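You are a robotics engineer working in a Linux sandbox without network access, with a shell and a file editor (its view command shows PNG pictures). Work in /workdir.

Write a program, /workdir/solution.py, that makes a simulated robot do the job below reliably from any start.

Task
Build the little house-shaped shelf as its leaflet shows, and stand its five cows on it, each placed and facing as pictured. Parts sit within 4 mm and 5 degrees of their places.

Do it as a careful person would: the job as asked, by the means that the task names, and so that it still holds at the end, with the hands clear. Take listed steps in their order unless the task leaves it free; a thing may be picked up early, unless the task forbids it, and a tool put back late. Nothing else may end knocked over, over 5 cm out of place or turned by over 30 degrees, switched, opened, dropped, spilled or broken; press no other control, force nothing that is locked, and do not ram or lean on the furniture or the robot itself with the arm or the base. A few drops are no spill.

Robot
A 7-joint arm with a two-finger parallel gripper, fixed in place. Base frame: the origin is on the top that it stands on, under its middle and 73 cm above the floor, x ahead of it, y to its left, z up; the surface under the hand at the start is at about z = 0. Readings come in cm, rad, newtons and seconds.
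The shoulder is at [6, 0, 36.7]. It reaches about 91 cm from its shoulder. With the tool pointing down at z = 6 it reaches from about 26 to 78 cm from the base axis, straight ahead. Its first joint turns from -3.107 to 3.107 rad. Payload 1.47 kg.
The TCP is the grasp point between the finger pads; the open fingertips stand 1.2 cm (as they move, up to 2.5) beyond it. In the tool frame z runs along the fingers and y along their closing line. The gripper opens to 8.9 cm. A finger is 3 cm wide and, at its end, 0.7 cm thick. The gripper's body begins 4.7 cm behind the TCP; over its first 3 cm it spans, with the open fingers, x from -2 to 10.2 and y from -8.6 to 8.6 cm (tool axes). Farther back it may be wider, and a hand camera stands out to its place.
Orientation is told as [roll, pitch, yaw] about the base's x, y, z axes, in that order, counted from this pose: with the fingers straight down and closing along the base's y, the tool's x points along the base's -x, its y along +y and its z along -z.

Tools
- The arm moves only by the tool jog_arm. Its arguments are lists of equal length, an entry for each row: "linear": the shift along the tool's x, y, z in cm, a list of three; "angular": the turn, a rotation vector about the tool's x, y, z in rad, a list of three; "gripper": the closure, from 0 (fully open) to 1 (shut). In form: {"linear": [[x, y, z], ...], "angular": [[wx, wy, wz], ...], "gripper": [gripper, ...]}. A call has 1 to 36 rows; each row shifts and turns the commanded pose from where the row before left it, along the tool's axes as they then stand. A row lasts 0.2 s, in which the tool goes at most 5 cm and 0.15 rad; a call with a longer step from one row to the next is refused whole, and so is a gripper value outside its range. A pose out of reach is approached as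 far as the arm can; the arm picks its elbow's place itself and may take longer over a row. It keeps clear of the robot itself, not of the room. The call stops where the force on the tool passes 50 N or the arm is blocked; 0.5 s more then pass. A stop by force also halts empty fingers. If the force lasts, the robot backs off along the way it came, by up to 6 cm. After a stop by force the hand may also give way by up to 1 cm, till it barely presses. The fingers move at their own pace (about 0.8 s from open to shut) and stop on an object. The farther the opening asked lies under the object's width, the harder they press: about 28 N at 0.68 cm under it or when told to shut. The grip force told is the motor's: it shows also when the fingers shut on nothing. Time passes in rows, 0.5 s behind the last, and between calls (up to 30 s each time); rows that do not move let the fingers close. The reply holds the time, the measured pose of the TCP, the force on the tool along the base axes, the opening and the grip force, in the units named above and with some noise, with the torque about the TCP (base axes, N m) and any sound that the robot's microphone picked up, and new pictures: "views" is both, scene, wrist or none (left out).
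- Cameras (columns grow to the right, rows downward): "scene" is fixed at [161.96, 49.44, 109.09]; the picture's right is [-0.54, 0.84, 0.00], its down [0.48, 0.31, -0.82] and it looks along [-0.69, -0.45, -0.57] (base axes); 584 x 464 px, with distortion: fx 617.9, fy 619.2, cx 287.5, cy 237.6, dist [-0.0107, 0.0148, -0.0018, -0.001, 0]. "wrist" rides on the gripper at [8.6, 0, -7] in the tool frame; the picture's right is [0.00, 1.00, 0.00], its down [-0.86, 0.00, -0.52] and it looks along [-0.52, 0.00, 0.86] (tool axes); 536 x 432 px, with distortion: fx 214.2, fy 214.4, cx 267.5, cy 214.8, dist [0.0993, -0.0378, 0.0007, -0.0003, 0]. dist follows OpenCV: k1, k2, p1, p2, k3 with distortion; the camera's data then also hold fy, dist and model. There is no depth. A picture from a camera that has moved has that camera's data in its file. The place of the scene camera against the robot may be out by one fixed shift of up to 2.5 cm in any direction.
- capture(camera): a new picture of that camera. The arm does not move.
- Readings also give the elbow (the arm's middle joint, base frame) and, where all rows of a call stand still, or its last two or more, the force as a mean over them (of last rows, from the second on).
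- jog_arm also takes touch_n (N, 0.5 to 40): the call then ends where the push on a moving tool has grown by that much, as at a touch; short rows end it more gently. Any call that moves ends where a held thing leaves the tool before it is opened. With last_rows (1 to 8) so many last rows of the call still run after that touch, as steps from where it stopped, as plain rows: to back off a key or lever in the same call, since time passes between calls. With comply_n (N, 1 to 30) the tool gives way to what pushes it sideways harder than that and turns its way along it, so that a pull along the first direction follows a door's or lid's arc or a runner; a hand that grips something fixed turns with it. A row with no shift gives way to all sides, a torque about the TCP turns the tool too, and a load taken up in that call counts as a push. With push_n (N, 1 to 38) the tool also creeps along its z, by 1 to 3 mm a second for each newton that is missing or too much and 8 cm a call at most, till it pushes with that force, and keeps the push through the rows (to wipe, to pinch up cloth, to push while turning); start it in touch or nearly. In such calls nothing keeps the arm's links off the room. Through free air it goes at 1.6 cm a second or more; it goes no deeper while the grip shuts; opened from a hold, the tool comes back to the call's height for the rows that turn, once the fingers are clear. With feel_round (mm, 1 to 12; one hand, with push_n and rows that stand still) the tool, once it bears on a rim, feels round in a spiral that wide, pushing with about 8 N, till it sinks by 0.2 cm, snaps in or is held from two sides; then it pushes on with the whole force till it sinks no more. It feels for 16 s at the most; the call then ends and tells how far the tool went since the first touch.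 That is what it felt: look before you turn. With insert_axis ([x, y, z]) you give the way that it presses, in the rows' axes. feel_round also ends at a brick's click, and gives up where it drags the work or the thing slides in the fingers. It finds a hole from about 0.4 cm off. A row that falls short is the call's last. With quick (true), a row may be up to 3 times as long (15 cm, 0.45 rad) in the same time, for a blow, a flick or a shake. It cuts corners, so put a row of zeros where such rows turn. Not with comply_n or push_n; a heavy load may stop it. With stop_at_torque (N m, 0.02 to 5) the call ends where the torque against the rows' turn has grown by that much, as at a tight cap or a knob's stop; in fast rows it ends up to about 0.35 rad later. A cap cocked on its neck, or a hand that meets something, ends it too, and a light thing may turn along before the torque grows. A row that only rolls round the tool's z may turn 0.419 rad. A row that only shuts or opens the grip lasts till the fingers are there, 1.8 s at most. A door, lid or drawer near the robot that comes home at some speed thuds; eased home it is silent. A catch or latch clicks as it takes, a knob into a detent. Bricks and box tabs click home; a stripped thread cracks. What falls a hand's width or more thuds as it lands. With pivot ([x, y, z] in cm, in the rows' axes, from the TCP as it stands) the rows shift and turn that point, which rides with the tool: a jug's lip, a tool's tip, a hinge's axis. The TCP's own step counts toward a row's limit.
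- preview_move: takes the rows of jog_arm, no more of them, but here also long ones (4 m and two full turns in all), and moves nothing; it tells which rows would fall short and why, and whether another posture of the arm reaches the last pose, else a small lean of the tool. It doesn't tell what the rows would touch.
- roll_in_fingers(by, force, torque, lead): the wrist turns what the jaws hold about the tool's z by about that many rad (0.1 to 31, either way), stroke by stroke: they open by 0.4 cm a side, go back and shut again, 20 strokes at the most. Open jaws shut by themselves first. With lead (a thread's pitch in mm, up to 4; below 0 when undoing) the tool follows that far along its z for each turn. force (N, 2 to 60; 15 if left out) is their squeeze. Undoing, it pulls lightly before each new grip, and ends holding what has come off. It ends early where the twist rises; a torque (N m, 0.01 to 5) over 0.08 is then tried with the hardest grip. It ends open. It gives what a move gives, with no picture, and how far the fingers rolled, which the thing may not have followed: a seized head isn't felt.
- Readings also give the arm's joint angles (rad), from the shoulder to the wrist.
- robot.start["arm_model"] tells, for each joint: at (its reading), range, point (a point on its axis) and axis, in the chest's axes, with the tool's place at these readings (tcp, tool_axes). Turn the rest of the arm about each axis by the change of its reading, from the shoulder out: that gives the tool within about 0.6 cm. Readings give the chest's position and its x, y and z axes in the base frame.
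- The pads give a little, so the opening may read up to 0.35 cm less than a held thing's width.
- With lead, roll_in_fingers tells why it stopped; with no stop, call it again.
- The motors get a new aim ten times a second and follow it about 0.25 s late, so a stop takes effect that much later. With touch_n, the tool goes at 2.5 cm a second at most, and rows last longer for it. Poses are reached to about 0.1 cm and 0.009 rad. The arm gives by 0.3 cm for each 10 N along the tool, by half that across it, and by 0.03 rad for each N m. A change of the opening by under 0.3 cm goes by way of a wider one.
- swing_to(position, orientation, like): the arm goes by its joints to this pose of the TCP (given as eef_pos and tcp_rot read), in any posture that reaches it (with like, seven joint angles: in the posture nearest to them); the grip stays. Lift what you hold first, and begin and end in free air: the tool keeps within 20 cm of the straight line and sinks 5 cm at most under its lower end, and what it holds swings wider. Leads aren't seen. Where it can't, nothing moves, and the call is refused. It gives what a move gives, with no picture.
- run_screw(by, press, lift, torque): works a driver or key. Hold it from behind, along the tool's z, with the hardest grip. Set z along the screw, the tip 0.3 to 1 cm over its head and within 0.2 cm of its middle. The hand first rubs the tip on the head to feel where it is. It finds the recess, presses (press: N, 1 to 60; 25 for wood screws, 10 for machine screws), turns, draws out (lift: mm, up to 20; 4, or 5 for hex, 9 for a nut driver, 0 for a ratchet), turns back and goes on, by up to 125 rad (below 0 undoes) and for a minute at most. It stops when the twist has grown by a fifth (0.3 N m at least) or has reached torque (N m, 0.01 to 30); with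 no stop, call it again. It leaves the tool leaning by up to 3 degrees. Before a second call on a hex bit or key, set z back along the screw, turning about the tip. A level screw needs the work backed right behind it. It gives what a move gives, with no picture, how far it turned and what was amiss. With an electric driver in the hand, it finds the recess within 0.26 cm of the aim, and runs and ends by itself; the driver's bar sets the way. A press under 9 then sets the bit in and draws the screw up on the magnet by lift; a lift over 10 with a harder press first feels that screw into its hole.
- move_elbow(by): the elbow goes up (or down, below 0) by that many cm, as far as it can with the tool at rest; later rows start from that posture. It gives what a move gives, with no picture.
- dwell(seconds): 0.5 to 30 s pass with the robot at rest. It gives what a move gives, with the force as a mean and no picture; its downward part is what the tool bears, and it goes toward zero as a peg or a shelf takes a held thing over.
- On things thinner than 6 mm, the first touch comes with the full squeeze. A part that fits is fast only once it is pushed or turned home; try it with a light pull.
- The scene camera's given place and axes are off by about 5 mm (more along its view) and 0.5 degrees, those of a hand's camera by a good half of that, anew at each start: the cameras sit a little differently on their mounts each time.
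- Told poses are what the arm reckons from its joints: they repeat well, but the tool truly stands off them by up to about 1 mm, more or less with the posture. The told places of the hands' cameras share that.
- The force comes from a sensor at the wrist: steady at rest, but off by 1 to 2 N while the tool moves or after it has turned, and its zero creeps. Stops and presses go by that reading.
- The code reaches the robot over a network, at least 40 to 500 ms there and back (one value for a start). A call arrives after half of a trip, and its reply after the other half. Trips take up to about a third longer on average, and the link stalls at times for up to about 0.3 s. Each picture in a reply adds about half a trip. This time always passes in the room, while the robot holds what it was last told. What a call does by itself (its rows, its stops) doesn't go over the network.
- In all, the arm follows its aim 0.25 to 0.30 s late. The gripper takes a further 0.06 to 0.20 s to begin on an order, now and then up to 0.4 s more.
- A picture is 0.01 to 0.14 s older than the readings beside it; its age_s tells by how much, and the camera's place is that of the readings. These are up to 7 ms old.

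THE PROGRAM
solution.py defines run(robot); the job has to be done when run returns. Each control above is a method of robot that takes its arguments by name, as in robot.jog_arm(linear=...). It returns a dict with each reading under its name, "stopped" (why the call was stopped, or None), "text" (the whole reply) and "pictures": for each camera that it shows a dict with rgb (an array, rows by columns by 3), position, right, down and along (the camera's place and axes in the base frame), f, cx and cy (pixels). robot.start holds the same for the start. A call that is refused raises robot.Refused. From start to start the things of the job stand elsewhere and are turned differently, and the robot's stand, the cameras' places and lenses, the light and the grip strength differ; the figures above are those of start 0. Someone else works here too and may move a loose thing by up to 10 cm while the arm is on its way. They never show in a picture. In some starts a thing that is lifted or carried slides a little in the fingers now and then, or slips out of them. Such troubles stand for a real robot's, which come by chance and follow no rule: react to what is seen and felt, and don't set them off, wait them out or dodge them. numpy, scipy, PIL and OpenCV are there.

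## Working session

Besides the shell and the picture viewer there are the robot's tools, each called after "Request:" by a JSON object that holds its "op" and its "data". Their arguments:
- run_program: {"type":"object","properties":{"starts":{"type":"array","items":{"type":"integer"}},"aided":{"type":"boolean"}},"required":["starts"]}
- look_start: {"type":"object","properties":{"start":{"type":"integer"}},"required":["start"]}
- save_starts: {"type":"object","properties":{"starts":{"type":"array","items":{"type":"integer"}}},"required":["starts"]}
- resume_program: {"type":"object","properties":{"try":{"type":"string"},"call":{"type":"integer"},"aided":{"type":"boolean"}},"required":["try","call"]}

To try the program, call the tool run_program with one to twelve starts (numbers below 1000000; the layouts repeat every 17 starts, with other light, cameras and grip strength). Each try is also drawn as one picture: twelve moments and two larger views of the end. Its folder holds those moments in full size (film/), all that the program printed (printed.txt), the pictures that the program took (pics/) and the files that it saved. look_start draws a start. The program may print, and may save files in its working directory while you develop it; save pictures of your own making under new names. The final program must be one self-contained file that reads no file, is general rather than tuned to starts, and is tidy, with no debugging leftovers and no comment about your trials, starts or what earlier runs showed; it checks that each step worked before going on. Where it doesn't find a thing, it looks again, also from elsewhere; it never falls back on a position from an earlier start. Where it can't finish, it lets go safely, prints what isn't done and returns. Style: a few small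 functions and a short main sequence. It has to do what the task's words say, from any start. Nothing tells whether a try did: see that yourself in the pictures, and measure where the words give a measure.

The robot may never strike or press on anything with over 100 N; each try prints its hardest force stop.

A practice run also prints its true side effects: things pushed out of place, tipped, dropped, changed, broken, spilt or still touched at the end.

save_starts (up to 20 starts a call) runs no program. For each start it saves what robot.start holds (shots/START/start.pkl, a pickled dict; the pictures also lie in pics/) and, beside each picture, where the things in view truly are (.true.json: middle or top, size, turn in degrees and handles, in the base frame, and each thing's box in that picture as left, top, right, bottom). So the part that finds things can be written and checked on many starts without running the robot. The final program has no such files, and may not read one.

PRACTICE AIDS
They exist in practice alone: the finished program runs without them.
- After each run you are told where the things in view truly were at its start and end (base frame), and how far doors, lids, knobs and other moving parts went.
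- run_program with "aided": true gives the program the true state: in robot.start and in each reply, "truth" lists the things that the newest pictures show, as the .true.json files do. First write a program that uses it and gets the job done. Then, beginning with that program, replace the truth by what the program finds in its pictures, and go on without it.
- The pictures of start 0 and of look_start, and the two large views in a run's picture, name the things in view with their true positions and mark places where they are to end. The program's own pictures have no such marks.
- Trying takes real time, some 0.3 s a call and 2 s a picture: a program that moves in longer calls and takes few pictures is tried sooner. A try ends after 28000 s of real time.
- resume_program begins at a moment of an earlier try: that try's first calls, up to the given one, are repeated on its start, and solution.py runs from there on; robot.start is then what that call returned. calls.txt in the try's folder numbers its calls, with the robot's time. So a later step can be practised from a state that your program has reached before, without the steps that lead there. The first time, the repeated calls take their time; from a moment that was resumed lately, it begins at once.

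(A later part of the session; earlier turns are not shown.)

```bash
cd /workdir; cat src/d_bench.py
```

```text
# ---------------------------------------------------------------- the work table

CELL = 0.2
OVERHEAD = 41
SURE = 0.45
WELL_PLACED, FAIRLY_PLACED, BARELY_PLACED = (0.27, 4), (0.33, 4.3), (0.39, 4.9)
SLAT_FOOT, SLAT_TIP = pose(-8), pose(8)


class Part:
    """A thing on the table. Once it is mounted, home is its pose on the plinth."""

    def __init__(self, kind):
        self.kind, self.place, self.home, self.astray = kind, None, None, False

    @property
    def points(self):
        return apply(self.place, self.kind.skin)


def cells(points):
    return tuple(np.moveaxis(np.clip(np.int32(points[..., :2] / CELL + 600), 0, 1199), -1, 0))


def height_map(points, margin):
    """How high some points stand over each cell of the table, widened by the margin and raised by a bit less."""
    heights = np.zeros((1200, 1200), np.float32)
    np.maximum.at(heights, cells(points), np.float32(points[:, 2] + margin - 0.45))
    return cv2.dilate(heights, cv2.getStructuringElement(cv2.MORPH_ELLIPSE, (2 * round(margin / CELL) + 1,) * 2))


def above(heights, place, body):
    """Whether all points of a body at that place stay above the height map."""
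    return all((points[:, 2] > heights[cells(points)]).all() for points in (apply(place, body[::stride]) for stride in (37, 1)))


def way_out(tool, height):
    """The shift that raises the tool by that height without moving it across its pads."""
    way = (0, 0, 1) - tool[2, 1] * tool[:3, 1]
    return pose(*way * height / max(way[2], 0.3))


def outward(point):
    """The direction, in degrees, from the shoulder to a point."""
    return np.degrees(np.arctan2(point[1], point[0] - 6))


class Bench:
    """Keeps track of where the parts are, and moves the hand among them."""

    def __init__(self, robot):
        self.arm, self.mount = Arm(robot), np.zeros(6)
        self.parts = [Part(kind) for kind in (PLINTH, LEAFLET, ROOF, SIDE, SIDE, TOP, SHELF, SLAT, SLAT, SLAT,
                                              YELLOW, PINK, BROWN, WHITE, BLACK)]
        self.plinth, self.leaflet = self.parts[:2]
        self.fixtures, self.racks, self.bare = skin(ROBOT_STAND, 0.4), [], None
        self.held, self.grasp, self.in_hand, self.escape = None, None, None, pose()

    def others(self, *left_out):
        return [part for part in self.parts if part.place is not None and part not in (self.held, *left_out)]

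    def house(self):
        return [part for part in self.parts if part.home is not None]

    def loose(self):
        return [part for part in self.others(self.plinth, self.leaflet) if part.home is None]

    def undone(self):
        return [step for step in STEPS if not any(part.home is step.homes[0] for part in self.parts)]

    def move(self, part, place):
        """Notes a part's new place. Boards that look alike from both faces count as face up."""
        part.place = place @ OVER if part.kind in (SLAT, SHELF, TOP) and place[2, 2] < 0 else place
        for member in self.house() if part is self.plinth else ():
            member.place = place @ member.home

    def is_home(self, part, tolerance):
        """Counts the part as mounted if it is that close to where a step wants it. A slat is judged by its foot."""
        spot = SLAT_FOOT if part.kind is SLAT else pose()
        for step in self.undone():
            if step.kind is part.kind and any(near(self.plinth.place @ home @ spot, part.place @ spot, *tolerance) for home in step.homes):
                part.place, part.home, part.astray = self.plinth.place @ step.homes[0], step.homes[0], False
        return part.home is not None

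    def heights(self, margin, left_out=()):
        return height_map(np.vstack([self.fixtures] + [part.points for part in self.others(*left_out)]), margin)

    def can_reach(self, tools, openings, heights):
        """Which poses of the tool are clear of everything and in reach, also from a little above."""
        tools, openings = np.array(tools), np.broadcast_to(openings, len(tools))
        good = np.array([tool[2, 2] < 0.2 and above(heights, tool, hand) and above(heights, way_out(tool, 4) @ tool, hand[::3])
                         for tool, hand in zip(tools, map(hand_skin, openings))], bool)
        if good.any():
            postures, reached = self.arm.solve(tools[good])
            clear = [above(heights, wrist, FOREARM) for wrist in self.arm.wrists(postures)]
            good[good] = reached & clear & self.arm.solve(up(4, tools[good]), postures)[1]
        return good

    def free_way(self, goal, hand):
        """Two postures, over the tool and over the goal, that are no higher than the things in between demand.

        If possible there is room for a held part to pivot in the fingers.
        """
        arm, lifts = self.arm, np.array([pose(z=z) for z in range(40)])
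        rise, fall = arm.solve(lifts @ arm.aim, arm.joints)[0], arm.solve(lifts @ goal, arm.solve([goal])[0][0])[0]
        for margin, pivots in ((2.2, (0, 20, -20)), (0.6, [0])):
            heights = np.maximum(self.heights(margin), 20 if self.plinth.astray else 1.5)
            body = np.vstack([hand] + [apply(pose(pitch=pivot) @ self.in_hand, self.held.kind.skin[::9]) for pivot in pivots if self.held])
            for level in range(0, 56, 2):
                i, j = np.int32(np.clip([level - arm.aim[2, 3], level - goal[2, 3]], 0, 39))
                postures = np.linspace(rise[i], fall[j], 60)
                if all(above(heights, tool, body) and above(heights, wrist, FOREARM)
                       for tool, wrist in zip(arm.forward(postures)[0], arm.wrists(postures))):
                    return postures[[0, -1]]
        raise Setback("there is no free way for the hand")

    def travel_over(self, goal, opening=None):
        """Goes up and across to above the goal."""
        arm, self.escape = self.arm, pose()
        postures = self.free_way(goal, np.vstack([hand_skin(arm.opening), hand_skin(opening or arm.opening)])[::3])
        start = arm.forward(postures)[0][0]
        if not near(arm.aim, start, 0.5, 2) and arm.line(start, 0.7):
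            raise Setback(arm.reply["stopped"])
        if opening:
            arm.open(opening)
        arm.swing(*postures)

    def travel(self, goal, opening=None):
        self.travel_over(goal, opening)
        self.arm.go(goal)

    def view(self):
        arm = self.arm
        arm.rows([arm.aim], views="wrist")
        view = View(arm.reply["pictures"]["wrist"], self.mount)
        view.robot = view.silhouette(hand_solids(arm.opening)[:8], arm.tool, 4) | view.silhouette(ROBOT_STAND[:2], pose(), 2)
        view.robot[355:] = True
        return view

    def look_from(self, tools):
        """A picture from the first of these poses of the tool that the hand gets to."""
        for tool in compress(tools, self.can_reach(tools, self.arm.opening, self.heights(2.8))):
            with suppress(Setback):
                self.travel(tool)
                return self.view()
        raise Setback("there is no place to look from")

    def look_at(self, point, distance, bearing, leans):
        """A picture of a point from about that far. The hand leans toward the bearing, and the camera is on its other side."""
        return self.look_from([pose(*point, bearing + turn, lean) @ pose(z=distance + back) @ DOWN
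                               for back, turn, lean in product((0, 6, 14, 25), (0, 25, -25, 60, -60, 120, -120), leans)])

    def look_at_house(self, point, distance, *slants):
        """Pictures of a point in the house. A slant tells how far the hand is turned from the front, and how far it leans that way."""
        front = np.degrees(np.arctan2(*-self.plinth.place[1::-1, 1]))
        return [self.look_at(apply(self.plinth.place, [point])[0], distance, front + side, (lean, lean - 10, lean + 10)) for side, lean in slants]

    def overview(self, middle):
        """Pictures of the whole table around a point, from high above."""
        return [self.look_from([pose(6, yaw=outward(middle) + turn) @ pose(reach, 0, OVERHEAD, 180, 26) @ DOWN for reach in (42, 36)])
                for turn in (-50, -20, 10, 40)]

    def sights(self, views, *parts):
        """Pairs each view with how far it sees past the other parts. It sees nothing where they look alike."""
        result = []
        for view in views:
            limit = np.float32(~view.robot) * FAR
            for other in set(self.parts) - set(parts):
                if other.place is not None:
                    depths = view.depths(other.kind, self.arm.tool @ self.in_hand if other is self.held else other.place)
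                    alike = other.kind.colours == parts[0].kind.colours or other.kind.is_cow and parts[0].kind.is_cow
                    limit = np.minimum(limit, depths * (depths == FAR) if alike else depths)
            result.append((view, limit))
        return result

    def quarry(self, part, views):
        """A part's shape and the sights to fit it to. The plinth and the green boards on it are seen as one."""
        frame = [member for member in self.house() if part is self.plinth and member.kind.colours == PLINTH.colours]
        solids = PLINTH.solids + [apply(member.home, solid) for member in frame for solid in member.kind.solids]
        kind = Kind("house", PLINTH.colours, solids, PLINTH.rests, cuts=PLINTH.cuts[min(len(frame), 2):]) if frame else part.kind
        return kind, self.sights(views, part, *frame)

    def is_borne(self, part, place):
        """Whether at that place the part would touch the table, a batten or another part."""
        points = apply(place, part.kind.skin[::3])
        return points[:, 2].min() < 1.6 or any(cKDTree(other.points[::3]).query(points, distance_upper_bound=1)[0].min() < 0.7
                                               for other in self.others(part, self.leaflet))

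    def find(self, part, views, middle, radius, fallen=False):
        """Searches the views for a part, notes its place and tells whether it is there. A fallen part may lie on other things."""
        kind, sights = self.quarry(part, views)
        match, known = best(search(kind, sights, middle, radius, fallen)), [part.place] * (part.place is not None)
        seen = [match.place] * (match.place is not None)
        if fallen:
            others = [refine(kind, guess, sights, FREE) for guess in (*free_guesses(kind, sights, middle, radius), *known, *seen)]
            other = best(other for other in others if self.is_borne(part, other.place))
            match = other if merit(other) > merit(match) + 0.08 else match
        found = match.quality > SURE and (kind is not TOP or match.cuts >= 0)
        if known and not fallen:
            shifted = [pose(*(place - part.place)[:2, 3]) @ part.place for place in seen if near(place, part.place, 2, 181)]
            unturned = best(refine(kind, guess, sights) for guess in known + shifted)
            if merit(unturned) > min(merit(match) - 0.05, SURE if kind.is_cow else 0.7) or not found:
                match, found = unturned, unturned.quality > SURE * (0.25 if kind.is_cow else 0.6)
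        if found and match.in_view > 0.3:
            self.move(part, match.place)
            part.astray = False
            return True
        return False

    def check(self, part, views):
        """Fits a part that should lie close to its noted place."""
        return refine(part.kind, part.place, self.sights(views, part))

    def inspect(self, part, views):
        """Fits a part that should sit in the house. A slat may lean in its slot."""
        sights = self.sights(views, part)
        if part.kind is not SLAT:
            return refine(part.kind, part.place, sights, SEATED)
        foot = part.place @ SLAT_FOOT
        return best(refine(SLAT, foot @ pose(pitch=lean) @ SLAT_TIP, sights, (0.2, 0.05, 0.02, 0.005, 0.05, 0.02), foot) for lean in (0, 2, -2))

    def follow_plinth(self, views):
        """The house slides easily, so each picture of it updates its place. Tells whether that worked."""
        plinth, (kind, sights) = self.plinth, self.quarry(self.plinth, views)
        match = refine(kind, plinth.place, sights, (0.1, 0.1, 0.001, 0.001, 0.001, 0.01), spans=(4, 2, 2))
        if match.quality < 0.85 and match.in_view > 0.15:
            other = best(refine(kind, plinth.place @ pose(x, y), sights) for x, y in product((-0.7, 0, 0.7), (-0.7, 0, 0.7, 1.4)))
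            match = other if other.quality > max(SURE, match.quality + 0.12) and other.in_view > 0.15 else match
        if match.quality > SURE:
            self.move(plinth, match.place)
        followed = match.quality > SURE or match.in_view < 0.15
        plinth.astray = not followed and match.quality < 0.6 * SURE
        return followed

    def notice_changes(self, view):
        """Follows the loose parts near the hand that the view shows to have moved."""
        for part in self.loose():
            if near(part.place, self.arm.tool, 25, 181):
                match = self.check(part, [view])
                if match.quality < SURE / 2 and match.in_view > 0.5:
                    self.find(part, [view], part.place[:3, 3], 12)

    def seek(self, part, middle, views=()):
        """Looks for a part from three sides of a point, and moves on to what looks most like it till it is found."""
        tried, seen = [], []
        while middle is not None and len(tried) < 5:
            close = [self.look_at(middle, 16, outward(middle) + side, (-8, 5, 20, 35)) for side in (70, 180, -70)]
            if self.find(part, [*close, *views], middle, 10, part is not self.plinth):
                return
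            tried.append(middle)
            seen += close + (self.overview(tried[0]) if len(tried) == 2 else [])
            hint = best(match for match in search(*self.quarry(part, seen), tried[0], 25 * min(len(tried), 3), True)
                        if norm(match.place[:3, 3] - tried, axis=1).min() > 5 and norm(match.place[:3, 3]) < 95).place
            middle = None if hint is None else hint[:3, 3]
        raise Setback(f"the {part.kind.name} is nowhere to be seen")

    def seek_strays(self, views):
        for part in self.loose():
            if part.astray:
                self.seek(part, part.place[:3, 3], views)
                self.is_home(part, WELL_PLACED)

    def take_stock(self):
        """Checks the house from the front, and finds the parts that have gone astray. Returns the mounted parts that need a nudge."""
        views, askew = self.look_at_house((0, 0, 9), 18, (160, -35), (200, -25)), []
        if not self.follow_plinth(views) and not self.find(self.plinth, views, self.plinth.place[:3, 3], 20):
            self.seek(self.plinth, self.plinth.place[:3, 3], views)
        self.seek_strays(views)
        for part in self.house():
            match = self.inspect(part, views)
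            if part.kind is SHELF and match.quality > SURE and offset(part.place, match.place)[0][1] < -0.17:
                askew.append(part)
            elif match.in_view > 0.4 and not (match.quality > SURE / 2 and near(match.place, part.place, 0.6, 10)):
                part.home, part.astray = None, True
            elif part.kind is SLAT and match.in_view > 0.3 and not near(match.place @ SLAT_TIP, part.place @ SLAT_TIP, 0.45, 5):
                askew.append(part)
        self.seek_strays(views)
        return askew[::-1]


def kit_middle(robot):
    """Where the fixed camera shows the green parts."""
    scene = View(robot.start["pictures"]["scene"], np.zeros(6))
    ground = np.array(box(range(-85, 86), range(-85, 86), [1]))
    green = ground[(sample(scene.coloured(PLINTH.colours), scene.project(ground)) > 0.9) & (norm(ground, axis=1) < 85)]
    return np.median(green, axis=0) if len(green) > 50 else np.array(robot.start["eef_pos"])


def bare_table(bench, views):
    """Points of the table, between the robot and the kit's outermost parts, where no foreign thing lies."""
    frame = bench.leaflet.place
    kit = apply(inv(frame), np.vstack([part.points for part in bench.loose()]))
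    front = min(kit[:, 0].min(), inv(frame)[0, 3])
    points = apply(frame, box(np.arange(front, kit[:, 0].max()), np.arange(kit[:, 1].min(), kit[:, 1].max()), [0]))
    foreign = Kind("foreign thing", {"roof": 1, "blue": 1, "black": 1, "green": 1}, [], [])
    return points[colour_share(foreign, points, bench.sights(views, Part(foreign))) < 0.5, :2]


def survey(bench):
    """Finds the plinth, calibrates the hand camera on it, and finds everything else."""
    arm, plinth, leaflet, middle = bench.arm, bench.plinth, bench.leaflet, kit_middle(bench.arm.robot)
    arm.line(up(OVERHEAD - arm.aim[2, 3], arm.aim), 3)
    views = bench.overview(middle)
    leaflet.place = best(search(*bench.quarry(leaflet, views), middle, 50)).place
    if leaflet.place is None:
        raise Setback("the leaflet is nowhere to be seen")
    bench.fixtures = np.vstack([bench.fixtures, apply(leaflet.place, skin(WALL, 0.5))])
    sights = bench.sights(views, plinth)
    if (guess := best(search(PLINTH, sights, middle, 50))).quality > SURE / 3:
        refine(PLINTH, guess.place, sights, calibrate=True)
    if not bench.find(plinth, views, middle, 50):
        bench.seek(plinth, middle)
    for side, distance, lean in ((80, 18, 35), (160, 14, 0), (230, 14, 30), (310, 18, 5)):
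        views.append(bench.look_at(plinth.place[:3, 3], distance, outward(middle) + side, (lean, 15)))
    sights = bench.sights(views, plinth)
    plinth.place = refine(PLINTH, plinth.place, sights, calibrate=True).place
    plinth.place = best(refine(PLINTH, plinth.place @ pose(yaw=yaw), sights) for yaw in (0, 180)).place
    for part in bench.parts[2:]:
        if not bench.find(part, views, plinth.place[:3, 3], 60):
            bench.seek(part, plinth.place[:3, 3])
    bench.racks = [(part.kind, part.place) for part in bench.parts if part.kind in (SIDE, SLAT)]
    bench.bare = cKDTree(bare_table(bench, views[:4]))
```

```bash
cd /workdir; cat src/d_plan.py
```

```text
# ---------------------------------------------------------------- planning

PLAY_AT_PICKING, PLAY_AT_RELEASE = 1.2, 0.5
ROOMY, TIGHT = 1.2, 0.4

# Where the hand has too little room, a cow is let go tilted on two hooves. It turns a little as it rights itself.
COW_TILTS = [pose(-0.06, 0.04 - 0.46 * sign, -1.92, -1.8 * sign, roll=13 * sign) @ pose(0, 0.56 * sign, 1.92) for sign in (0, 1, -1)]

Approach = namedtuple("Approach", "grasp risk blockers")
Move = namedtuple("Move", "action part grasp goal")


def gap(some, others):
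    """How far apart two sets of points are, seen from above."""
    return cKDTree(some[::5, :2]).query(others[::5, :2], distance_upper_bound=5)[0].min()


def room_in_house(bench, tool, width):
    """How far the opened hand, at this pose in the plinth's frame, stays from what is built so far."""
    house = np.vstack([PLINTH.skin] + [apply(member.home, member.kind.skin) for member in bench.house()])
    return room(tool, width + PLAY_AT_RELEASE, house)


def ways_to_mount(bench, step):
    """For each grasp with which the hand fits into the house as it now stands, the home to take the part to."""
    ways = [(grasp, home) for grasp, home in product(step.kind.firm, step.homes[0] @ COW_TILTS if step.kind.is_cow else step.homes)
            if room_in_house(bench, home @ grasp.tool, grasp.width) > step.fit.room]
    heights = bench.heights(1, [bench.plinth, *bench.house()])
    for shift in (pose(), pose(*step.fit.lead_in)):
        tools = [bench.plinth.place @ shift @ home @ grasp.tool for grasp, home in ways]
        ways = list(compress(ways, bench.can_reach(tools, 6, heights)))
    return dict(reversed(ways))


def takes(bench, options, places, heights, play=PLAY_AT_PICKING):
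    """For each of these grasps and each place of a part, whether the hand gets there with its camera high enough to see."""
    tools = np.reshape([place @ grasp.tool for grasp, place in product(options, places)], (-1, 4, 4))
    good = bench.can_reach(tools, np.repeat([grasp.width + play for grasp in options], len(places)), heights) & (tools[:, 2, 0] > -0.45)
    return good.reshape(len(options), len(places))


def parking_places(bench, part, rests=None):
    """Free places on the battens and on the table where a part can be put down, the best first."""
    places = [place @ pose(yaw=yaw) for (kind, place), yaw in product(bench.racks, (0, 180))
              if kind is part.kind and all(gap(apply(place, kind.skin), other.points) > 0.8 for other in bench.others(part))]
    taken = [other.points for other in bench.others(part)] + [apply(place, kind.skin) for kind, place in bench.racks]
    taken = cKDTree(np.vstack([bench.fixtures, *taken])[::3, :2])
    spots = np.array([spot for spot in bench.bare.data[::7] if 26 < norm(spot) < 74])
    spots = spots[np.argsort(0.05 * norm(spots - part.place[:2, 3], axis=1) - np.minimum(taken.query(spots)[0], 12))]
    spots = np.delete(spots, cKDTree(spots).query_pairs(2, output_type="ndarray")[:, 1], axis=0)

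    def is_free(place):
        points = apply(place, part.kind.skin[::20])[:, :2]
        return bench.bare.query(points)[0].max() < 1.5 and taken.query(points, distance_upper_bound=3)[0].min() > 2.2

    for rest in rests or part.kind.rests:
        if apply(rest, part.kind.skin)[:, 2].min() < 0.5:
            places += islice(filter(is_free, (pose(*spot, 0, yaw) @ rest for spot, yaw in product(spots[:60], range(0, 360, 30)))), 200)
    return places


def parking_move(bench, part, options, places):
    """A move that takes the part, with one of the grasps, to the first of the places that the hand gets to; or None."""
    for margin in (ROOMY, TIGHT):
        heights = bench.heights(margin, [part])
        for grasp in options:
            for place in compress(places, takes(bench, [grasp], places, heights, PLAY_AT_RELEASE)[0]):
                return Move(put_aside, part, grasp, place)
    return None


def tipping_move(bench, part, options):
    """A move that sets the part on open table, as near to lying as one of the grasps allows; or None."""
    for share in (0.2, 0.4, 0.6, 1):
        turns = [Rotation.align_vectors([rest[2, :3]], [part.place[2, :3]])[0].as_rotvec() for rest in part.kind.rests]
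        tipped = [rest @ screw([0, 0, 0, *share * turn]) for rest, turn in zip(part.kind.rests, turns)]
        rests = [up(-apply(rest, part.kind.skin)[:, 2].min(), rest) for rest in tipped]
        if move := parking_move(bench, part, options, parking_places(bench, part, rests)):
            return move
    return None


def approaches(bench, part):
    """For each grasp that only loose parts could hinder: the grasp, its risk, and the parts in its way."""
    loose = [other for other in bench.loose() if other is not part and near(part.place, other.place, 35, 181)]
    maps = {other: height_map(other.points, TIGHT) for other in loose}
    on_top = [other for other in loose if other.place[2, 3] > part.place[2, 3] and gap(part.points, other.points) < 0.05]
    roomy = bench.heights(ROOMY, [part])
    for grasp in compress(part.kind.grasps, takes(bench, part.kind.grasps, [part.place], bench.heights(TIGHT, bench.loose()))):
        tool, hand = part.place @ grasp.tool, hand_skin(grasp.width + PLAY_AT_PICKING)
        blockers = [other for other in loose if other in on_top or not above(maps[other], tool, hand)]
        yield Approach(grasp, grasp.doubt + 0.4 * (not above(roomy, tool, hand)) + len(blockers), blockers)


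def clear_away(bench, part, hand, failed, depth=2):
    """A move that helps to get a part out of the way of the hand, given as points; or None."""
    hand = hand[hand[:, 2] < part.points[:, 2].max() + 2]
    places = [place for place in parking_places(bench, part) if gap(hand, apply(place, part.kind.probes)) > 4]
    for grasp, _, blockers in sorted(approaches(bench, part), key=lambda way: way.risk + 0.5 * int(failed[way.grasp]))[:12]:
        move = parking_move(bench, part, [grasp], places)
        if move and blockers:
            move = depth and clear_away(bench, blockers[0], np.vstack([hand, hand_at(part, grasp)]), failed, depth - 1)
        if move:
            return move
    return None


def dragging_move(bench, part):
    """A move that draws a lying part, under the shut fingertips, toward open table and into easy reach; or None."""
    heights, tops = bench.heights(TIGHT, [part]), height_map(part.points, 0.45)
    others = np.vstack([bench.fixtures] + [other.points for other in bench.others(part)])
    others = cKDTree(others[::3, :2])

    def trouble(shift):
        points = apply(shift @ part.place, part.kind.probes)[:, :2]
        return (np.maximum(0, 3 - others.query(points)[0]) ** 2 + 0.2 * np.maximum(0, abs(norm(points, axis=1) - 50) - 15)).mean()

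    shifts = sorted((pose(*apply(pose(yaw=yaw), [(length, 0, 0)])[0]) for yaw, length in product(range(0, 360, 20), (4, 8))), key=trouble)
    spots = [(*spot[:2], tops[cells(spot)]) for spot in apply(part.place, box((0, 3, -3, 6, -6), (0, 1.5, -1.5), [0]))]
    leans = [grasp.tool for lean in (0, 30, 50, 40) for grasp in grasps(0, [(0, 0.1)], [lean])]
    leans += [grasp.tool for grasp in grasps(0, [(0, 0.4)], [0], (45, 60), pose(yaw=90))]
    for spot in [spot for spot in spots if 0 < spot[2] < 6]:
        tools = np.array([pose(*spot, outward(spot) + 180 + side) @ lean for lean, side in product(leans, (0, 45, -45, 90, -90, 30, -30, 15, -15))])
        tools = tools[bench.can_reach(tools, 0, heights)]
        for shift in shifts[:6]:
            for tool in tools[bench.can_reach(shift @ tools, 0, heights)]:
                return Move(drag, part, Grasp(inv(part.place) @ tool, 0, 0), shift @ part.place)
    return None


def hand_at(part, grasp):
    return apply(part.place @ grasp.tool, hand_skin(grasp.width))


def correcting_move(bench, step, part, failed):
    """A move that takes a part again which is nearly in its place, or partly pushed in; or None."""
    local = inv(bench.plinth.place) @ part.place
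    for home in step.homes:
        *across, along = (local - home)[:3, 3] @ step.fit.axes[:3, :3]
        if norm(across) < 1.5 and abs(along) < step.fit.depth + 0.5 and near(home, local, 9, 20):
            options = [grasp for grasp in (part.kind.grasps if part.kind.is_cow else part.kind.firm)
                       if failed[grasp] < 2 and grasp.doubt < 0.3
                       and all(room_in_house(bench, place @ grasp.tool, grasp.width) > 0.15 for place in (local, home))]
            for grasp in compress(options, takes(bench, options, [part.place], bench.heights(1, [part, bench.plinth, *bench.house()]))):
                return Move(correct, part, grasp, home)
    return None


def plan(bench, step, failed):
    """The next move toward a step, or None if it needs none. What lies loose on the plinth is seen to first."""
    parts = [part for part in bench.loose() if part.kind is step.kind]
    for part in bench.loose():
        if gap(part.points, bench.plinth.points) < 0.2:
            if part in parts:
                move = correcting_move(bench, step, part, failed)
                return move if move or bench.is_home(part, BARELY_PLACED) else fetching_move(bench, step, [part], failed)
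            if move := clear_away(bench, part, bench.plinth.points, failed):
                return move
    return fetching_move(bench, step, parts, failed)


def fetching_move(bench, step, parts, failed):
    """A move with which one of the parts goes home, or to where it is easier to take, or one in its way is put aside."""
    ways = ways_to_mount(bench, step)

    @cache
    def handy_places(part, stops):
        """Where to put the part down, so that it gets home with so many stops on the way."""
        places, heights, onward = parking_places(bench, part), bench.heights(ROOMY, [part]), list(ways)
        if stops > 1:
            onward = takes(bench, part.kind.grasps, handy_places(part, 1)[:30], heights, PLAY_AT_RELEASE).any(axis=1)
            onward = list(compress(part.kind.grasps, onward))
        return list(compress(places, takes(bench, [grasp for grasp in onward if failed[grasp] < 2], places, heights).any(axis=0)))

    options = [(risk + 0.9 * stops + 0.5 * int(failed[grasp]) + 1e-4 * step.kind.grasps.index(grasp), part, grasp, blockers, stops)
               for part in parts for grasp, risk, blockers in approaches(bench, part) for stops in ((0,) if grasp in ways else (1, 2))]
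    for _, part, grasp, blockers, stops in sorted(options, key=lambda option: option[0]):
        move = parking_move(bench, part, [grasp], handy_places(part, stops)) if stops else Move(mount, part, grasp, ways[grasp])
        if move and blockers:
            move = clear_away(bench, blockers[0], hand_at(part, grasp), failed)
        if move:
            return move
    for part in parts if ways else ():
        free = [way.grasp for way in sorted(approaches(bench, part), key=lambda way: way.risk + 0.5 * int(failed[way.grasp])) if not way.blockers]
        if move := tipping_move(bench, part, free[:10]) or dragging_move(bench, part):
            return move
        part.astray = True
    raise Setback(f"the hand cannot get at the {step.kind.name}")
```

```bash
cd /workdir; cat src/e_skill.py; cat dev/hook.py; cat mk.sh
```

```text
# ---------------------------------------------------------------- handling

def approach(bench, part, grasp, opening):
    """Goes to just over the part and makes sure that it is still there. Returns the shift from the grasp up to there."""
    planned, tool = part.place, part.place @ grasp.tool
    under = part.points[norm(part.points[:, :2] - tool[:2, 3], axis=1) < 6]
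    hover = way_out(tool, under[:, 2].max() + 1.5 - hand_at(part, grasp)[:, 2].min())
    bench.travel(hover @ tool, opening)
    view = bench.view()
    bench.notice_changes(view)
    part.astray = not bench.find(part, [view], planned[:3, 3], 12) or not near(planned, part.place, 1, 10)
    if part.astray:
        raise Mishap(f"the {part.kind.name} is not where it was")
    return hover


def grip(bench, part, grasp, hover):
    """Comes in from the side of the shift hover and shuts the fingers on the part."""
    arm, tool = bench.arm, part.place @ grasp.tool
    arm.go(hover @ tool)
    part.astray, bench.escape = True, hover
    if arm.line(tool, 0.4, touch_n=6) and not near(arm.tool, tool, 0.3, 2):
        raise Setback(f"the fingers met something beside the {part.kind.name}")
    arm.open(0)
    if abs(arm.opening - grasp.width) > 0.5 + grasp.doubt:
        raise Setback(f"the {part.kind.name} is not properly between the fingers")
    if not part.kind.is_cow:
        part.place = bench.check(part, [bench.view()]).place
    bench.held, bench.grasp, bench.in_hand, arm.held_width = part, grasp, inv(arm.tool) @ part.place, arm.opening


def pick(bench, part, grasp):
    grip(bench, part, grasp, approach(bench, part, grasp, grasp.width + PLAY_AT_PICKING))
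    bench.arm.go(up(3, bench.arm.aim), 0.6)


def refit_hold(bench, view, sideways):
    """Two fits of the held part: nearly as it last sat, and as it may have slid between the pads."""
    kind, place, pads = bench.held.kind, bench.arm.tool @ bench.in_hand, bench.arm.tool @ pose(z=1.4)
    sights = bench.sights([view], bench.held)

    def fit(slip, give, pivot, spans):
        return refine(kind, pads @ slip @ inv(pads) @ place, sights, (give, sideways, give, sideways / 8, pivot, sideways / 8), pads, spans)

    still = fit(pose(), 0.1 if kind is SIDE else 0.01, 0.03 if kind in (SIDE, SLAT) else 0.0005, (3, 2, 2))
    slid = fit(pose(), 0.1, 0.03, (6, 4, 2, 2))
    for x, z in ((0, 0), (0.6, 0.6), (-0.6, 0.6)):
        if slid.quality < 0.82:
            slid = best([slid] + [fit(pose(x, 0, z, pitch=pitch), 0.3, 0.1, (6, 4, 2, 2)) for pitch in range(-25, 26, 5)])
    return still, slid


def usable_at_house(bench, tools, opening):
    """Those poses of the tool that the empty hand gets to without touching the house."""
    return [tool for tool in compress(tools, bench.can_reach(tools, opening, bench.heights(1, bench.house())))
            if all(room(tool, opening, member.points) > 0.2 for member in bench.house())]


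def straighten(bench, slat):
    """Nearly shuts the fingers around the tip of a leaning slat, so that it stands up again."""
    tools = [bench.plinth.place @ pose(*slat.home[:2, 3], 17.3 + fingertip(1), turn) @ DOWN for turn in (0, 180)]
    for tool in usable_at_house(bench, tools, 3.2)[:1]:
        bench.travel(up(2, tool), 3.2)
        bench.arm.line(tool, 0.3, touch_n=5)
        for width in (2.4, 1.6, 0.9, 1.6, 3.2):
            bench.arm.open(width)
        bench.arm.go(up(3, tool))


def push_back(bench, shelf):
    """Pushes the shelf home with the back of a fingertip, after it has been shoved forward."""
    backward = shelf.place[:3, 1]
    tools = [shelf.place @ pose(y=-3.2, roll=roll) @ pose(0, -1.2, fingertip(1), turn) @ DOWN for roll, turn in product((50, 35, 20, 5), (0, 180))]
    for tool in usable_at_house(bench, tools, 1)[:1]:
        bench.travel(pose(*-1.5 * backward) @ tool, 1)
        bench.arm.line(pose(*0.4 * backward) @ tool, 0.1, touch_n=4)
        bench.arm.go(pose(*-3 * backward) @ tool, 0.5)


def let_go(bench, away):
    """Opens the fingers a little and takes them off the part by the given shift."""
    arm, part = bench.arm, bench.held
    part.place, bench.held = arm.tool @ bench.in_hand, None
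    arm.open(max(bench.grasp.width, arm.held_width or 0) + PLAY_AT_RELEASE)
    arm.go(away @ arm.aim, 0.5)


def park(bench, place):
    """Puts the held part down."""
    arm, part, tool = bench.arm, bench.held, place @ bench.grasp.tool
    bench.travel(up(4, tool))
    arm.line(tool, 0.25, touch_n=5)
    let_go(bench, way_out(tool, 5))
    part.place = place
    part.astray = not bench.find(part, [bench.view()], place[:3, 3], 8) or not near(place, part.place, 1.5, 20)


def way_off(bench, fit):
    """The shift that takes the opened fingers off a mounted part."""
    return pose(*bench.plinth.place[:3, :3] @ SLOT.lead_in) if fit is SLOT else pose(z=4.5)


class Fitting:
    """Takes the held part to its home on the plinth."""

    def __init__(self, bench, step, home):
        self.bench, self.arm, self.part, self.grasp = bench, bench.arm, bench.held, bench.grasp
        self.fit, self.home, self.rest = step.fit, home, step.homes[0] if step.kind.is_cow else home
        lead = apply(inv(self.fit.axes) @ home, self.part.kind.skin)[:, 2]
        self.tip = np.r_[self.part.kind.skin[lead < lead.min() + 0.05].mean(axis=0), 1]

    @property
    def axes(self):
        """The fit's axes, at the place where the part's tip is to end."""
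        return self.bench.plinth.place @ pose(*(self.home @ self.tip)[:3]) @ self.fit.axes

    @property
    def position(self):
        """Where the part's tip is in those axes."""
        return (inv(self.axes) @ self.arm.tool @ self.bench.in_hand @ self.tip)[:3]

    def shift(self, way):
        return pose(*self.axes[:3, :3] @ way)

    def tool_for(self, position):
        return self.shift(position) @ self.bench.plinth.place @ self.home @ inv(self.bench.in_hand)

    def look(self):
        """Follows the house. Tells whether that worked, and the part still sits in the fingers as it did."""
        bench, view = self.bench, self.bench.view()
        if not self.part.kind.is_cow:
            still, slid = refit_hold(bench, view, 0.015)
            if slid.quality > still.quality + 0.15:
                return False
            bench.in_hand = inv(self.arm.tool) @ still.place
        return bench.follow_plinth([view])

    def measure(self):
        """Measures how a board sits in the fingers. This is done in front of the house, where it stands out from the table."""
        bench = self.bench
        stations = [pose(*bench.plinth.place[:3, :3] @ (x, y, 0)) @ self.tool_for((0, 0, self.fit.depth + 2))
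                    for y, x in product((-10, -6, 0), (0, 5, -5))]
        bench.travel_over(stations[self.arm.solve(stations)[1].argmax()])
        view = bench.view()
        still, slid = refit_hold(bench, view, 0.08)
        match = slid if slid.quality > still.quality + 0.08 else still
        if match.quality < SURE / 2:
            raise Setback(f"the {self.part.kind.name} has shifted too far in the fingers")
        bench.in_hand = inv(self.arm.tool) @ match.place
        bench.follow_plinth([view])
        if room_in_house(bench, self.home @ inv(bench.in_hand), self.grasp.width) < self.fit.room - 0.25:
            raise Mishap(f"as the {self.part.kind.name} now sits in the fingers, the hand does not fit into the house")

    def carry(self):
        """Takes the part to just before its opening."""
        bench, is_cow = self.bench, self.part.kind.is_cow
        for last in (False, False, True):
            if not is_cow:
                self.measure()
            bench.travel_over(self.tool_for(self.fit.lead_in))
            steady = self.look()
            if bench.plinth.astray:
                raise Mishap("the plinth is not where it was")
            if steady or last:
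                goal = self.tool_for(self.fit.lead_in)
                self.arm.go(up(max(0, self.arm.aim[2, 3] - goal[2, 3]), goal))
                self.arm.go(goal)
                bench.escape = self.shift((0, 0, self.fit.depth + 1))
                self.arm.go(self.tool_for((0, 0, self.fit.depth + 1)), touch_n=10)
                if is_cow or self.look() or last:
                    return

    def steer(self, position):
        """Brings the tip to a position, making up for what the arm falls short."""
        self.arm.go(self.tool_for(position), 0.3)
        for _ in range(3):
            if norm((position - self.position)[:2]) > 0.025:
                self.arm.go(self.shift(0.6 * (position - self.position)) @ self.arm.aim)

    def push(self, height, pace, force=4):
        """Goes straight in, down to that height or a touch."""
        self.arm.line(self.shift((0, 0, min(0, height - self.position[2]))) @ self.arm.aim, pace, touch_n=force)

    def is_caught(self):
        return self.position[2] < self.fit.caught + (0.18 if self.fit is GROOVES else 0.35)

    def slip(self, way):
        """Notes that the part sits otherwise in the fingers, by a shift in the fit's axes."""
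        self.bench.in_hand = inv(self.arm.tool) @ self.shift(way) @ self.arm.tool @ self.bench.in_hand

    def bear_down(self):
        """Presses the shelf on the floor of its grooves, which holds the side boards upright."""
        self.arm.line(up(-0.3, self.arm.aim), 0.03, touch_n=4)
        self.arm.go(up(-0.08, self.arm.aim))

    def enter(self):
        """Pushes the part some way in. Tells whether it went without meeting a rim, turning or taking the house along.

        A touch on the rim tells how far a slat's foot is from the camera, which a picture tells badly.
        """
        bench, house = self.bench, self.bench.plinth.place
        self.push(self.fit.caught, 0.06)
        if self.fit is SLOT and not self.is_caught():
            miss, ray = self.fit.depth - self.position[2], self.position - apply(inv(self.axes) @ self.arm.tool, [HAND_CAMERA])[0]
            self.slip(ray / ray[2] * (miss - np.clip(miss, -0.1, 0.04)))
        entered = self.is_caught() and (self.part.kind in (SIDE, SLAT) or self.look() and near(house, bench.plinth.place, 0.28, 1.5))
        if self.fit is not GROOVES or not entered:
            return entered
        self.bear_down()
        self.push(self.fit.caught - 1, 0.1, 10)
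        return bench.follow_plinth([bench.view()]) and near(house, bench.plinth.place, 0.4, 2)

    def withdraw(self):
        """Draws the part clear of the house, and tells whether it still sits in the fingers as it did."""
        for _ in range(3):
            self.arm.go(self.shift((0, 0, self.fit.depth + 0.8 - self.position[2])) @ self.arm.aim, 0.3)
            steady = self.look()
            if self.position[2] > self.fit.depth + 0.4:
                return steady
        let_go(self.bench, pose(z=4))
        raise Setback(f"the {self.part.kind.name} is stuck")

    def engage(self):
        """Tries spot after spot till the part goes in. Dragging it over the rim would take the plinth along."""
        for n in range(self.fit.tries):
            spot = self.fit.aim + pose(yaw=137.5 * n)[:2, 0] * self.fit.stride * max(0, n - 1) ** 0.5
            self.steer(np.r_[spot, self.fit.depth + (0.25 if n else 0.4)])
            if self.enter():
                return
            if not self.withdraw():
                self.carry()
        raise Setback(f"the {self.part.kind.name} does not go in")

    def slide(self):
        """Slides the shelf half in. Then one finger of the loosened grip pushes it home, so that it cannot bind."""
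        self.push(2.2, 0.1, 10)
        self.arm.open(self.grasp.width + PLAY_AT_RELEASE)
        self.slip((0, 0, PLAY_AT_RELEASE / 2))
        self.bench.follow_plinth([self.bench.view()])
        self.push(0, 0.1)

    def verify(self, tolerance):
        """Measures where the part has come to rest. If it is off, the next move sets it right."""
        bench, part = self.bench, self.part
        views = bench.look_at_house(self.home[:3, 3], 14, (160, 0), (200, -30))
        bench.follow_plinth(views)
        left = (inv(self.axes) @ part.place @ self.tip)[2] if self.fit is GROOVES else 0
        part.place = self.shift((0, 0, left)) @ bench.plinth.place @ self.rest
        match = bench.inspect(part, views)
        if match.quality < SURE * 0.6 and match.in_view > 0.15:
            raise Mishap(f"the {part.kind.name} did not stay where it was put")
        part.place, part.astray = match.place, False
        bench.is_home(part, tolerance)

    def finish(self, tolerance):
        """Takes the part the rest of the way, lets go and looks at how it sits."""
        if self.fit is STANDING:
            self.steer((0, 0, min(0.45, self.position[2])))
        elif not self.is_caught():
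            self.engage()
        if self.fit is GROOVES:
            self.slide()
        else:
            self.push(-0.1, 0.1)
        self.bench.escape = way_off(self.bench, self.fit)
        let_go(self.bench, self.bench.escape)
        self.verify(tolerance)


def mount(bench, step, move):
    pick(bench, move.part, move.grasp)
    fitting = Fitting(bench, step, move.goal)
    fitting.carry()
    fitting.finish(WELL_PLACED)


def correct(bench, step, move):
    """Takes a part again that is nearly in its place, and sets it right."""
    hover = way_off(bench, step.fit)
    bench.travel(hover @ move.part.place @ move.grasp.tool, move.grasp.width + 1.5 * PLAY_AT_RELEASE)
    grip(bench, move.part, move.grasp, hover)
    fitting = Fitting(bench, step, move.goal)
    if step.fit is GROOVES:
        fitting.bear_down()
    else:
        bench.arm.go(up(0.3, bench.arm.aim))
        fitting.steer((0, 0, fitting.position[2]))
    fitting.finish(FAIRLY_PLACED)


def put_aside(bench, _, move):
    pick(bench, move.part, move.grasp)
    park(bench, move.goal)


def drag(bench, _, move):
    """Presses the shut fingertips lightly on a part and draws it along the table."""
    arm, part, hover = bench.arm, move.part, approach(bench, move.part, move.grasp, 6)
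    arm.open(0)
    part.astray, bench.escape = True, hover
    if not arm.line(up(-2.2, part.place @ move.grasp.tool), 0.1, touch_n=4):
        raise Setback(f"the fingers missed the {part.kind.name}")
    arm.go(up(-0.15, arm.aim))
    arm.line(pose(*(move.goal - part.place)[:2, 3]) @ arm.aim, 0.2, touch_n=12)
    arm.go(hover @ arm.aim, 0.5)


# ---------------------------------------------------------------- the job

def free_hand(bench):
    """After a setback: puts down what the fingers still hold, or else opens them, and backs off."""
    arm, part = bench.arm, bench.held
    holding = part is not None and arm.opening > 0.3
    arm.open(0 if holding else arm.opening + PLAY_AT_RELEASE * (arm.closure == 1))
    arm.line(bench.escape @ arm.aim, 0.4)
    bench.escape = pose()
    if holding and arm.opening > 0.3:
        arm.held_width = arm.opening
        move = parking_move(bench, part, [bench.grasp], parking_places(bench, part)) or tipping_move(bench, part, [bench.grasp])
        park(bench, move.goal if move else part.place)
    elif part:
        part.place, bench.held = pose(*(arm.tool @ bench.in_hand)[:2, 3]) @ part.kind.rests[0], None


def build(bench):
    """Works on the first step that is not done, till a last look finds them all done or one of them resists."""
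    failed, shaken, attempts = Counter(), False, []
    while attempts.count(len(bench.undone())) < 12:
        move = None
        attempts.append(len(bench.undone()))
        try:
            if shaken:
                free_hand(bench)
            if shaken or len(bench.undone()) < 6 or any(part.astray for part in bench.parts):
                for part in bench.take_stock():
                    (straighten if part.kind is SLAT else push_back)(bench, part)
            if not bench.undone():
                return
            shaken, move = False, plan(bench, bench.undone()[0], failed)
            if move:
                move.action(bench, bench.undone()[0], move)
        except (Setback, bench.arm.robot.Refused) as trouble:
            print("Setback:", trouble)
            shaken = True
            if move:
                failed[move.grasp] += 0.4 if isinstance(trouble, Mishap) else 1


def leave_safely(bench):
    """Ends with an empty hand, clear of the parts. What cannot be put aside is lowered till it rests."""
    arm = bench.arm
    with suppress(Setback, arm.robot.Refused):
        free_hand(bench)
    if bench.held:
        arm.held_width = None
        arm.line(up(-arm.aim[2, 3], arm.aim), 0.3, touch_n=5)
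        arm.open(arm.opening + PLAY_AT_PICKING)
        arm.line(up(8, arm.aim), 0.5)
    with suppress(Setback, arm.robot.Refused):
        bench.travel(up(OVERHEAD - arm.first[2, 3], arm.first))


def run(robot):
    bench = Bench(robot)
    try:
        survey(bench)
        build(bench)
    except (Setback, robot.Refused) as trouble:
        print("Setback:", trouble)
    leave_safely(bench)
    for step in bench.undone():
        print(f"Not done: the {step.kind.name} is not in its place.")


# ================= dev hook
import builtins, pickle, traceback, time
LOG=open('log.txt','w'); np.set_printoptions(suppress=True,linewidth=200)
def print(*a): builtins.print(*a,file=LOG,flush=True)
def fm(v,n=2): return '('+' '.join('%.*f'%(n,x) for x in v)+')'
def show(A,B): return fm((A-B)[:3,3])+fm(np.degrees(Rotation.from_matrix((A@inv(B))[:3,:3]).as_rotvec()),1)
class Spy:
    def __init__(s,r): s.r=r; s.start=r.start; s.Refused=r.Refused; s.n=0; s.b=None; s.said={}
    def __getattr__(s,name):
        def f(**k):
            try: r=getattr(s.r,name)(**k)
            except s.Refused as e: print('  REFUSED#%d'%s.n,name,e,k.get('like') and fm(k['like'],1)); raise
            s.n+=1; b=s.b
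            if 'eef_pos' in r:
                F=np.array(r['wrist_force'])@(b.plinth.place[:3,:3] if b.plinth.place is not None else np.eye(3))
                print('    #%d'%s.n,name[:3],len(k.get('linear',())),' '.join(f'{a[:5]}={v}' for a,v in k.items() if a not in('linear','angular','gripper','position','orientation','like','insert_axis')),'t%.0f'%r['clock'],fm(r['eef_pos']),'F'+fm(F,1),'w',r['width'],r['grasp_force'],'q'+fm(r['joint angles'],1),(r['stopped'] or '').split(': the force on the tool changed')[0],[l for l in r['text'].split('\n') if l[:5] not in('clock','eef_p','tcp_r','wrist','mean ','momen','width','grasp','joint','elbow','chest','stopp','')] or '')
            if r.get('pictures'):
                pickle.dump((r,[(p.place,p.home) for p in b.parts],b.mount,b.parts.index(b.held) if b.held else None,b.in_hand,[(p.kind.name) for p in b.parts]),open('r%03d.pkl'%s.n,'wb'))
                tr=r.get('truth') or []; P=[t for t in tr if t['name']=='green plinth']
                for t in tr if P and b.plinth.place is not None else []:
                    c=(np.array(t['centre'])-P[0]['centre'])@b.plinth.place[:3,:3]+(0,0,1.1)
                    if abs(c[0])<11 and abs(c[1])<5:
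                        m=(fm(c,1) if t is not P[0] else fm(t['centre'],1),(t['yaw']-P[0]['yaw']+45)%90-45,t['tilt']); key=(t['name'],round(c[0]/4))
                        if s.said.get(key)!=m: print('      TRUE',t['name'],*m); s.said[key]=m
            return r
        return f
def wrap(o,name,after):
    f=o[name] if isinstance(o,dict) else getattr(o,name)
    def g(*a,**k):
        r=f(*a,**k)
        try: after(r,*a,**k)
        except Exception as e: print('HOOKERR',name,e)
        return r
    o.__setitem__(name,g) if isinstance(o,dict) else setattr(o,name,g)
wrap(Bench,'__init__',lambda r,b,robot:setattr(robot,'b',b))
wrap(globals(),'survey',lambda r,b:print('SURVEY',b.mount.round(4),[(p.kind.name[:5],fm(p.place[:3,3],1)) for p in b.parts]))
wrap(Bench,'check',lambda m,b,p,v:(m.quality<.45<m.in_view or p is b.cur) and print('  check#%d'%b.arm.robot.n,p.kind.name[:6],'q%.2f v%.2f c%.2f'%m[1:],show(inv(b.plinth.place)@m.place,inv(b.plinth.place)@p.place)))
wrap(Bench,'inspect',lambda m,b,p,v:print('  %s#%d'%('verify' if p.home is None else 'stock',b.arm.robot.n),p.kind.name[:5],b.parts.index(p),'q%.2f v%.2f'%m[1:3],show(inv(b.plinth.place)@m.place,inv(b.plinth.place)@p.place)))
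_find=Bench.find
def find_(b,p,v,mid,r,fallen=False):
    old=p.place; ok=_find(b,p,v,mid,r,fallen)
    if b.bare is None and ok: return ok
    m=p.place is not None and refine(b.quarry(p,v)[0],p.place,b.quarry(p,v)[1],SEATED,spans=(2,))
    print('  find#%d'%b.arm.robot.n,p.kind.name[:6],ok,'FALLEN'*fallen,m and 'q%.2f v%.2f'%m[1:3],m and (show(p.place,old) if old is not None and not fallen else fm(p.place[:3,3],1)+fm(Rotation.from_matrix(p.place[:3,:3]).as_euler('ZYX',degrees=True),0)),[(t['centre'],t['yaw'],t['tilt']) for t in b.arm.reply.get('truth',[]) if p.kind.name in t['name'] and (fallen or not ok)] or '')
    return ok
Bench.find=find_
_fp=Bench.follow_plinth
def fp_(b,views):
    old=b.plinth.place
    try: return _fp(b,views)
    finally:
        k,S=b.quarry(b.plinth,views); m=refine(k,b.plinth.place,S,[.001]*6,spans=(2,))
        if m.quality<.6 or not near(b.plinth.place,old,.12,.6): print('  house#%d'%b.arm.robot.n,'q%.2f v%.2f'%m[1:3],show(inv(old)@b.plinth.place,pose()))
Bench.follow_plinth=fp_
wrap(globals(),'refit_hold',lambda r,b,v,p:(r[0].quality<.8 or not near(r[0].place,r[1].place,.15,1)) and print('  hold#%d'%b.arm.robot.n,'q%.2f/%.2f v%.2f'%(r[0].quality,*r[1][1:3]),show(inv(b.plinth.place)@r[1].place,inv(b.plinth.place)@b.arm.tool@b.in_hand)))
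wrap(globals(),'push_back',lambda r,b,s:print('PLAN#%d straighten shelf'%b.arm.robot.n))
wrap(globals(),'straighten',lambda r,b,s:print('PLAN#%d straighten'%b.arm.robot.n))
wrap(globals(),'plan',lambda m,b,s,f:print('PLAN#%d ACCEPT CORRECT'%b.arm.robot.n) if m is None else (setattr(b,'cur',m.part),print('PLAN#%d'%b.arm.robot.n,s.kind.name,':',b.parts.index(m.part),'g%d'%m.part.kind.grasps.index(m.grasp) if m.grasp.width else 'DRAG','home' if m.action is mount else 'CORRECT' if m.action is correct else 'park'+fm(m.goal[:3,3],0))))
wrap(Fitting,'push',lambda r,f,h,*a:print('  push#%d to %.2f at'%(f.arm.robot.n,h),fm(f.position,3),'TOUCH'*bool(f.arm.reply['stopped'])))
Bench.cur=None; SPY=[]
_run=run
def run(robot):
    SPY[:]=[Spy(robot)]
    try: _run(SPY[0])
    except Exception: print(traceback.format_exc()); builtins.print(traceback.format_exc()[-300:])
cd /workdir; cat src/*.py dev/hook.py "$@" > solution.py; python -c "import ast;ast.parse(open('solution.py').read())"
```

```bash
cd /workdir; grep -n "PLAN\|Setback" runs/021_start77/log.txt | tail -32 | cut -c1-200; L=$(grep -n "falls short" runs/021_start77/log.txt | head -1 | cut -d: -f1); sed -n "$((L-10)),$((L+2))p" runs/021_start77/log.txt | cut -c1-420; cat dev/ed.py; cat dev/tp.sh
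```

```text
72:PLAN#59 side board : 4 g0 home
136:PLAN#107 black cow : 14 g0 park(4 -45 2)
156:Setback: the part slipped out of the fingers
185:PLAN#147 black cow : 14 g369 park(-1 -56 1)
203:PLAN#161 black cow : 14 g133 park(-1 -56 2)
223:PLAN#177 black cow : 14 g4 home
267:PLAN#214 pink cow : 11 g0 park(4 -45 2)
290:PLAN#233 pink cow : 11 g4 home
327:PLAN#262 shelf board : 6 g1 home
340:Setback: the shelf board is not where it was
367:PLAN#290 shelf board : 6 g27 park(6 -44 0)
374:Setback: the arm falls short
388:PLAN#305 shelf board : 6 g27 park(6 -44 0)
396:Setback: the arm falls short
410:PLAN#321 shelf board : 6 g27 park(6 -44 0)
418:Setback: the arm falls short
432:PLAN#337 shelf board : 6 g27 park(6 -44 0)
440:Setback: the arm falls short
454:PLAN#353 shelf board : 6 g27 park(6 -44 0)
462:Setback: the arm falls short
477:PLAN#369 shelf board : 6 g27 park(6 -44 0)
485:Setback: the arm falls short
499:PLAN#385 shelf board : 6 g27 park(6 -44 0)
507:Setback: the arm falls short
522:PLAN#401 shelf board : 6 g27 park(6 -44 0)
530:Setback: the arm falls short
545:PLAN#417 shelf board : 6 g27 park(6 -44 0)
553:Setback: the arm falls short
567:PLAN#433 shelf board : 6 g27 park(6 -44 0)
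575:Setback: the arm falls short
589:PLAN#449 shelf board : 6 g27 park(6 -44 0)
597:Setback: the arm falls short
  stock#290 side  4 q0.97 v0.72 (0.03 0.02 0.02)(0.4 -0.1 -0.4)
  stock#290 pink  11 q0.90 v1.00 (0.04 -0.09 -0.04)(0.5 -0.7 1.3)
  stock#290 black 14 q0.86 v1.00 (-0.06 0.03 -0.06)(-0.4 -0.1 -1.1)
PLAN#290 shelf board : 6 g27 park(6 -44 0)
    #291 jog 22  t694 (23.46 -33.30 31.59) F(0.2 -0.1 -1.0) w 6.8 0.0 q(-1.0 -0.3 -0.0 2.4 -0.2 1.0 -1.7)  
    #292 jog 4  t696 (23.45 -33.30 31.55) F(0.2 -0.1 -0.6) w 6.8 0.1 q(-1.0 -0.3 -0.0 2.4 -0.2 1.0 -1.7)  
    #293 swi 0  t698 (28.16 -41.06 44.92) F(1.1 -1.8 0.2) w 6.8 0.0 q(-1.2 -0.5 0.3 2.5 -1.1 0.6 -1.9)  
    #294 swi 0  t700 (37.03 -32.70 42.37) F(2.0 -1.9 1.9) w 6.8 0.1 q(-1.5 -0.7 0.6 2.6 -2.0 0.1 -2.2)  
    #295 swi 0  t702 (22.15 -27.34 31.05) F(2.4 0.8 4.1) w 6.8 0.2 q(-1.7 -0.9 0.9 2.7 -2.9 -0.4 -2.5)  
    #296 jog 36  t706 (22.02 -27.28 21.19) F(2.0 0.5 4.0) w 6.8 0.0 q(-1.9 -0.9 1.3 2.8 -2.6 -0.1 -2.5)  ["out of reach, approached as far as the arm can: row 15 (row 15: the arm would meet the robot's body; short by 0.4 cm and 0.0 rad)"]
Setback: the arm falls short
    #297 jog 4  t707 (22.03 -27.28 21.20) F(2.5 0.3 4.2) w 6.8 0.0 q(-1.9 -0.9 1.3 2.8 -2.6 -0.1 -2.5)  
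    #298 jog 1  t708 (22.03 -27.28 21.20) F(2.3 0.5 4.2) w 6.8 0.1 q(-1.9 -0.9 1.3 2.8 -2.6 -0.1 -2.5)  
def sub(f,a,b):
    f='/workdir/'+(f if '/' in f else 'src/'+f.removesuffix('.py')+'.py'); s=open(f).read(); assert s.count(a)==1,(s.count(a),a); open(f,'w').write(s.replace(a,b))
def cut(f,a,z,b):
    f='/workdir/'+(f if '/' in f else 'src/'+f.removesuffix('.py')+'.py'); s=open(f).read(); assert s.count(a)==1,(s.count(a),a); i=s.index(a); j=s.index(z,i+1) if z else len(s); open(f,'w').write(s[:i]+b+s[j:])
export OMP_NUM_THREADS=1; (python dev/tp.py 0 2 4 6 8 10 12 14 16 > /tmp/o0 2>&1 & python dev/tp.py 1 3 5 7 9 11 13 15 > /tmp/o1 2>&1; wait); cat /tmp/o0 /tmp/o1 | sort -n -s
```

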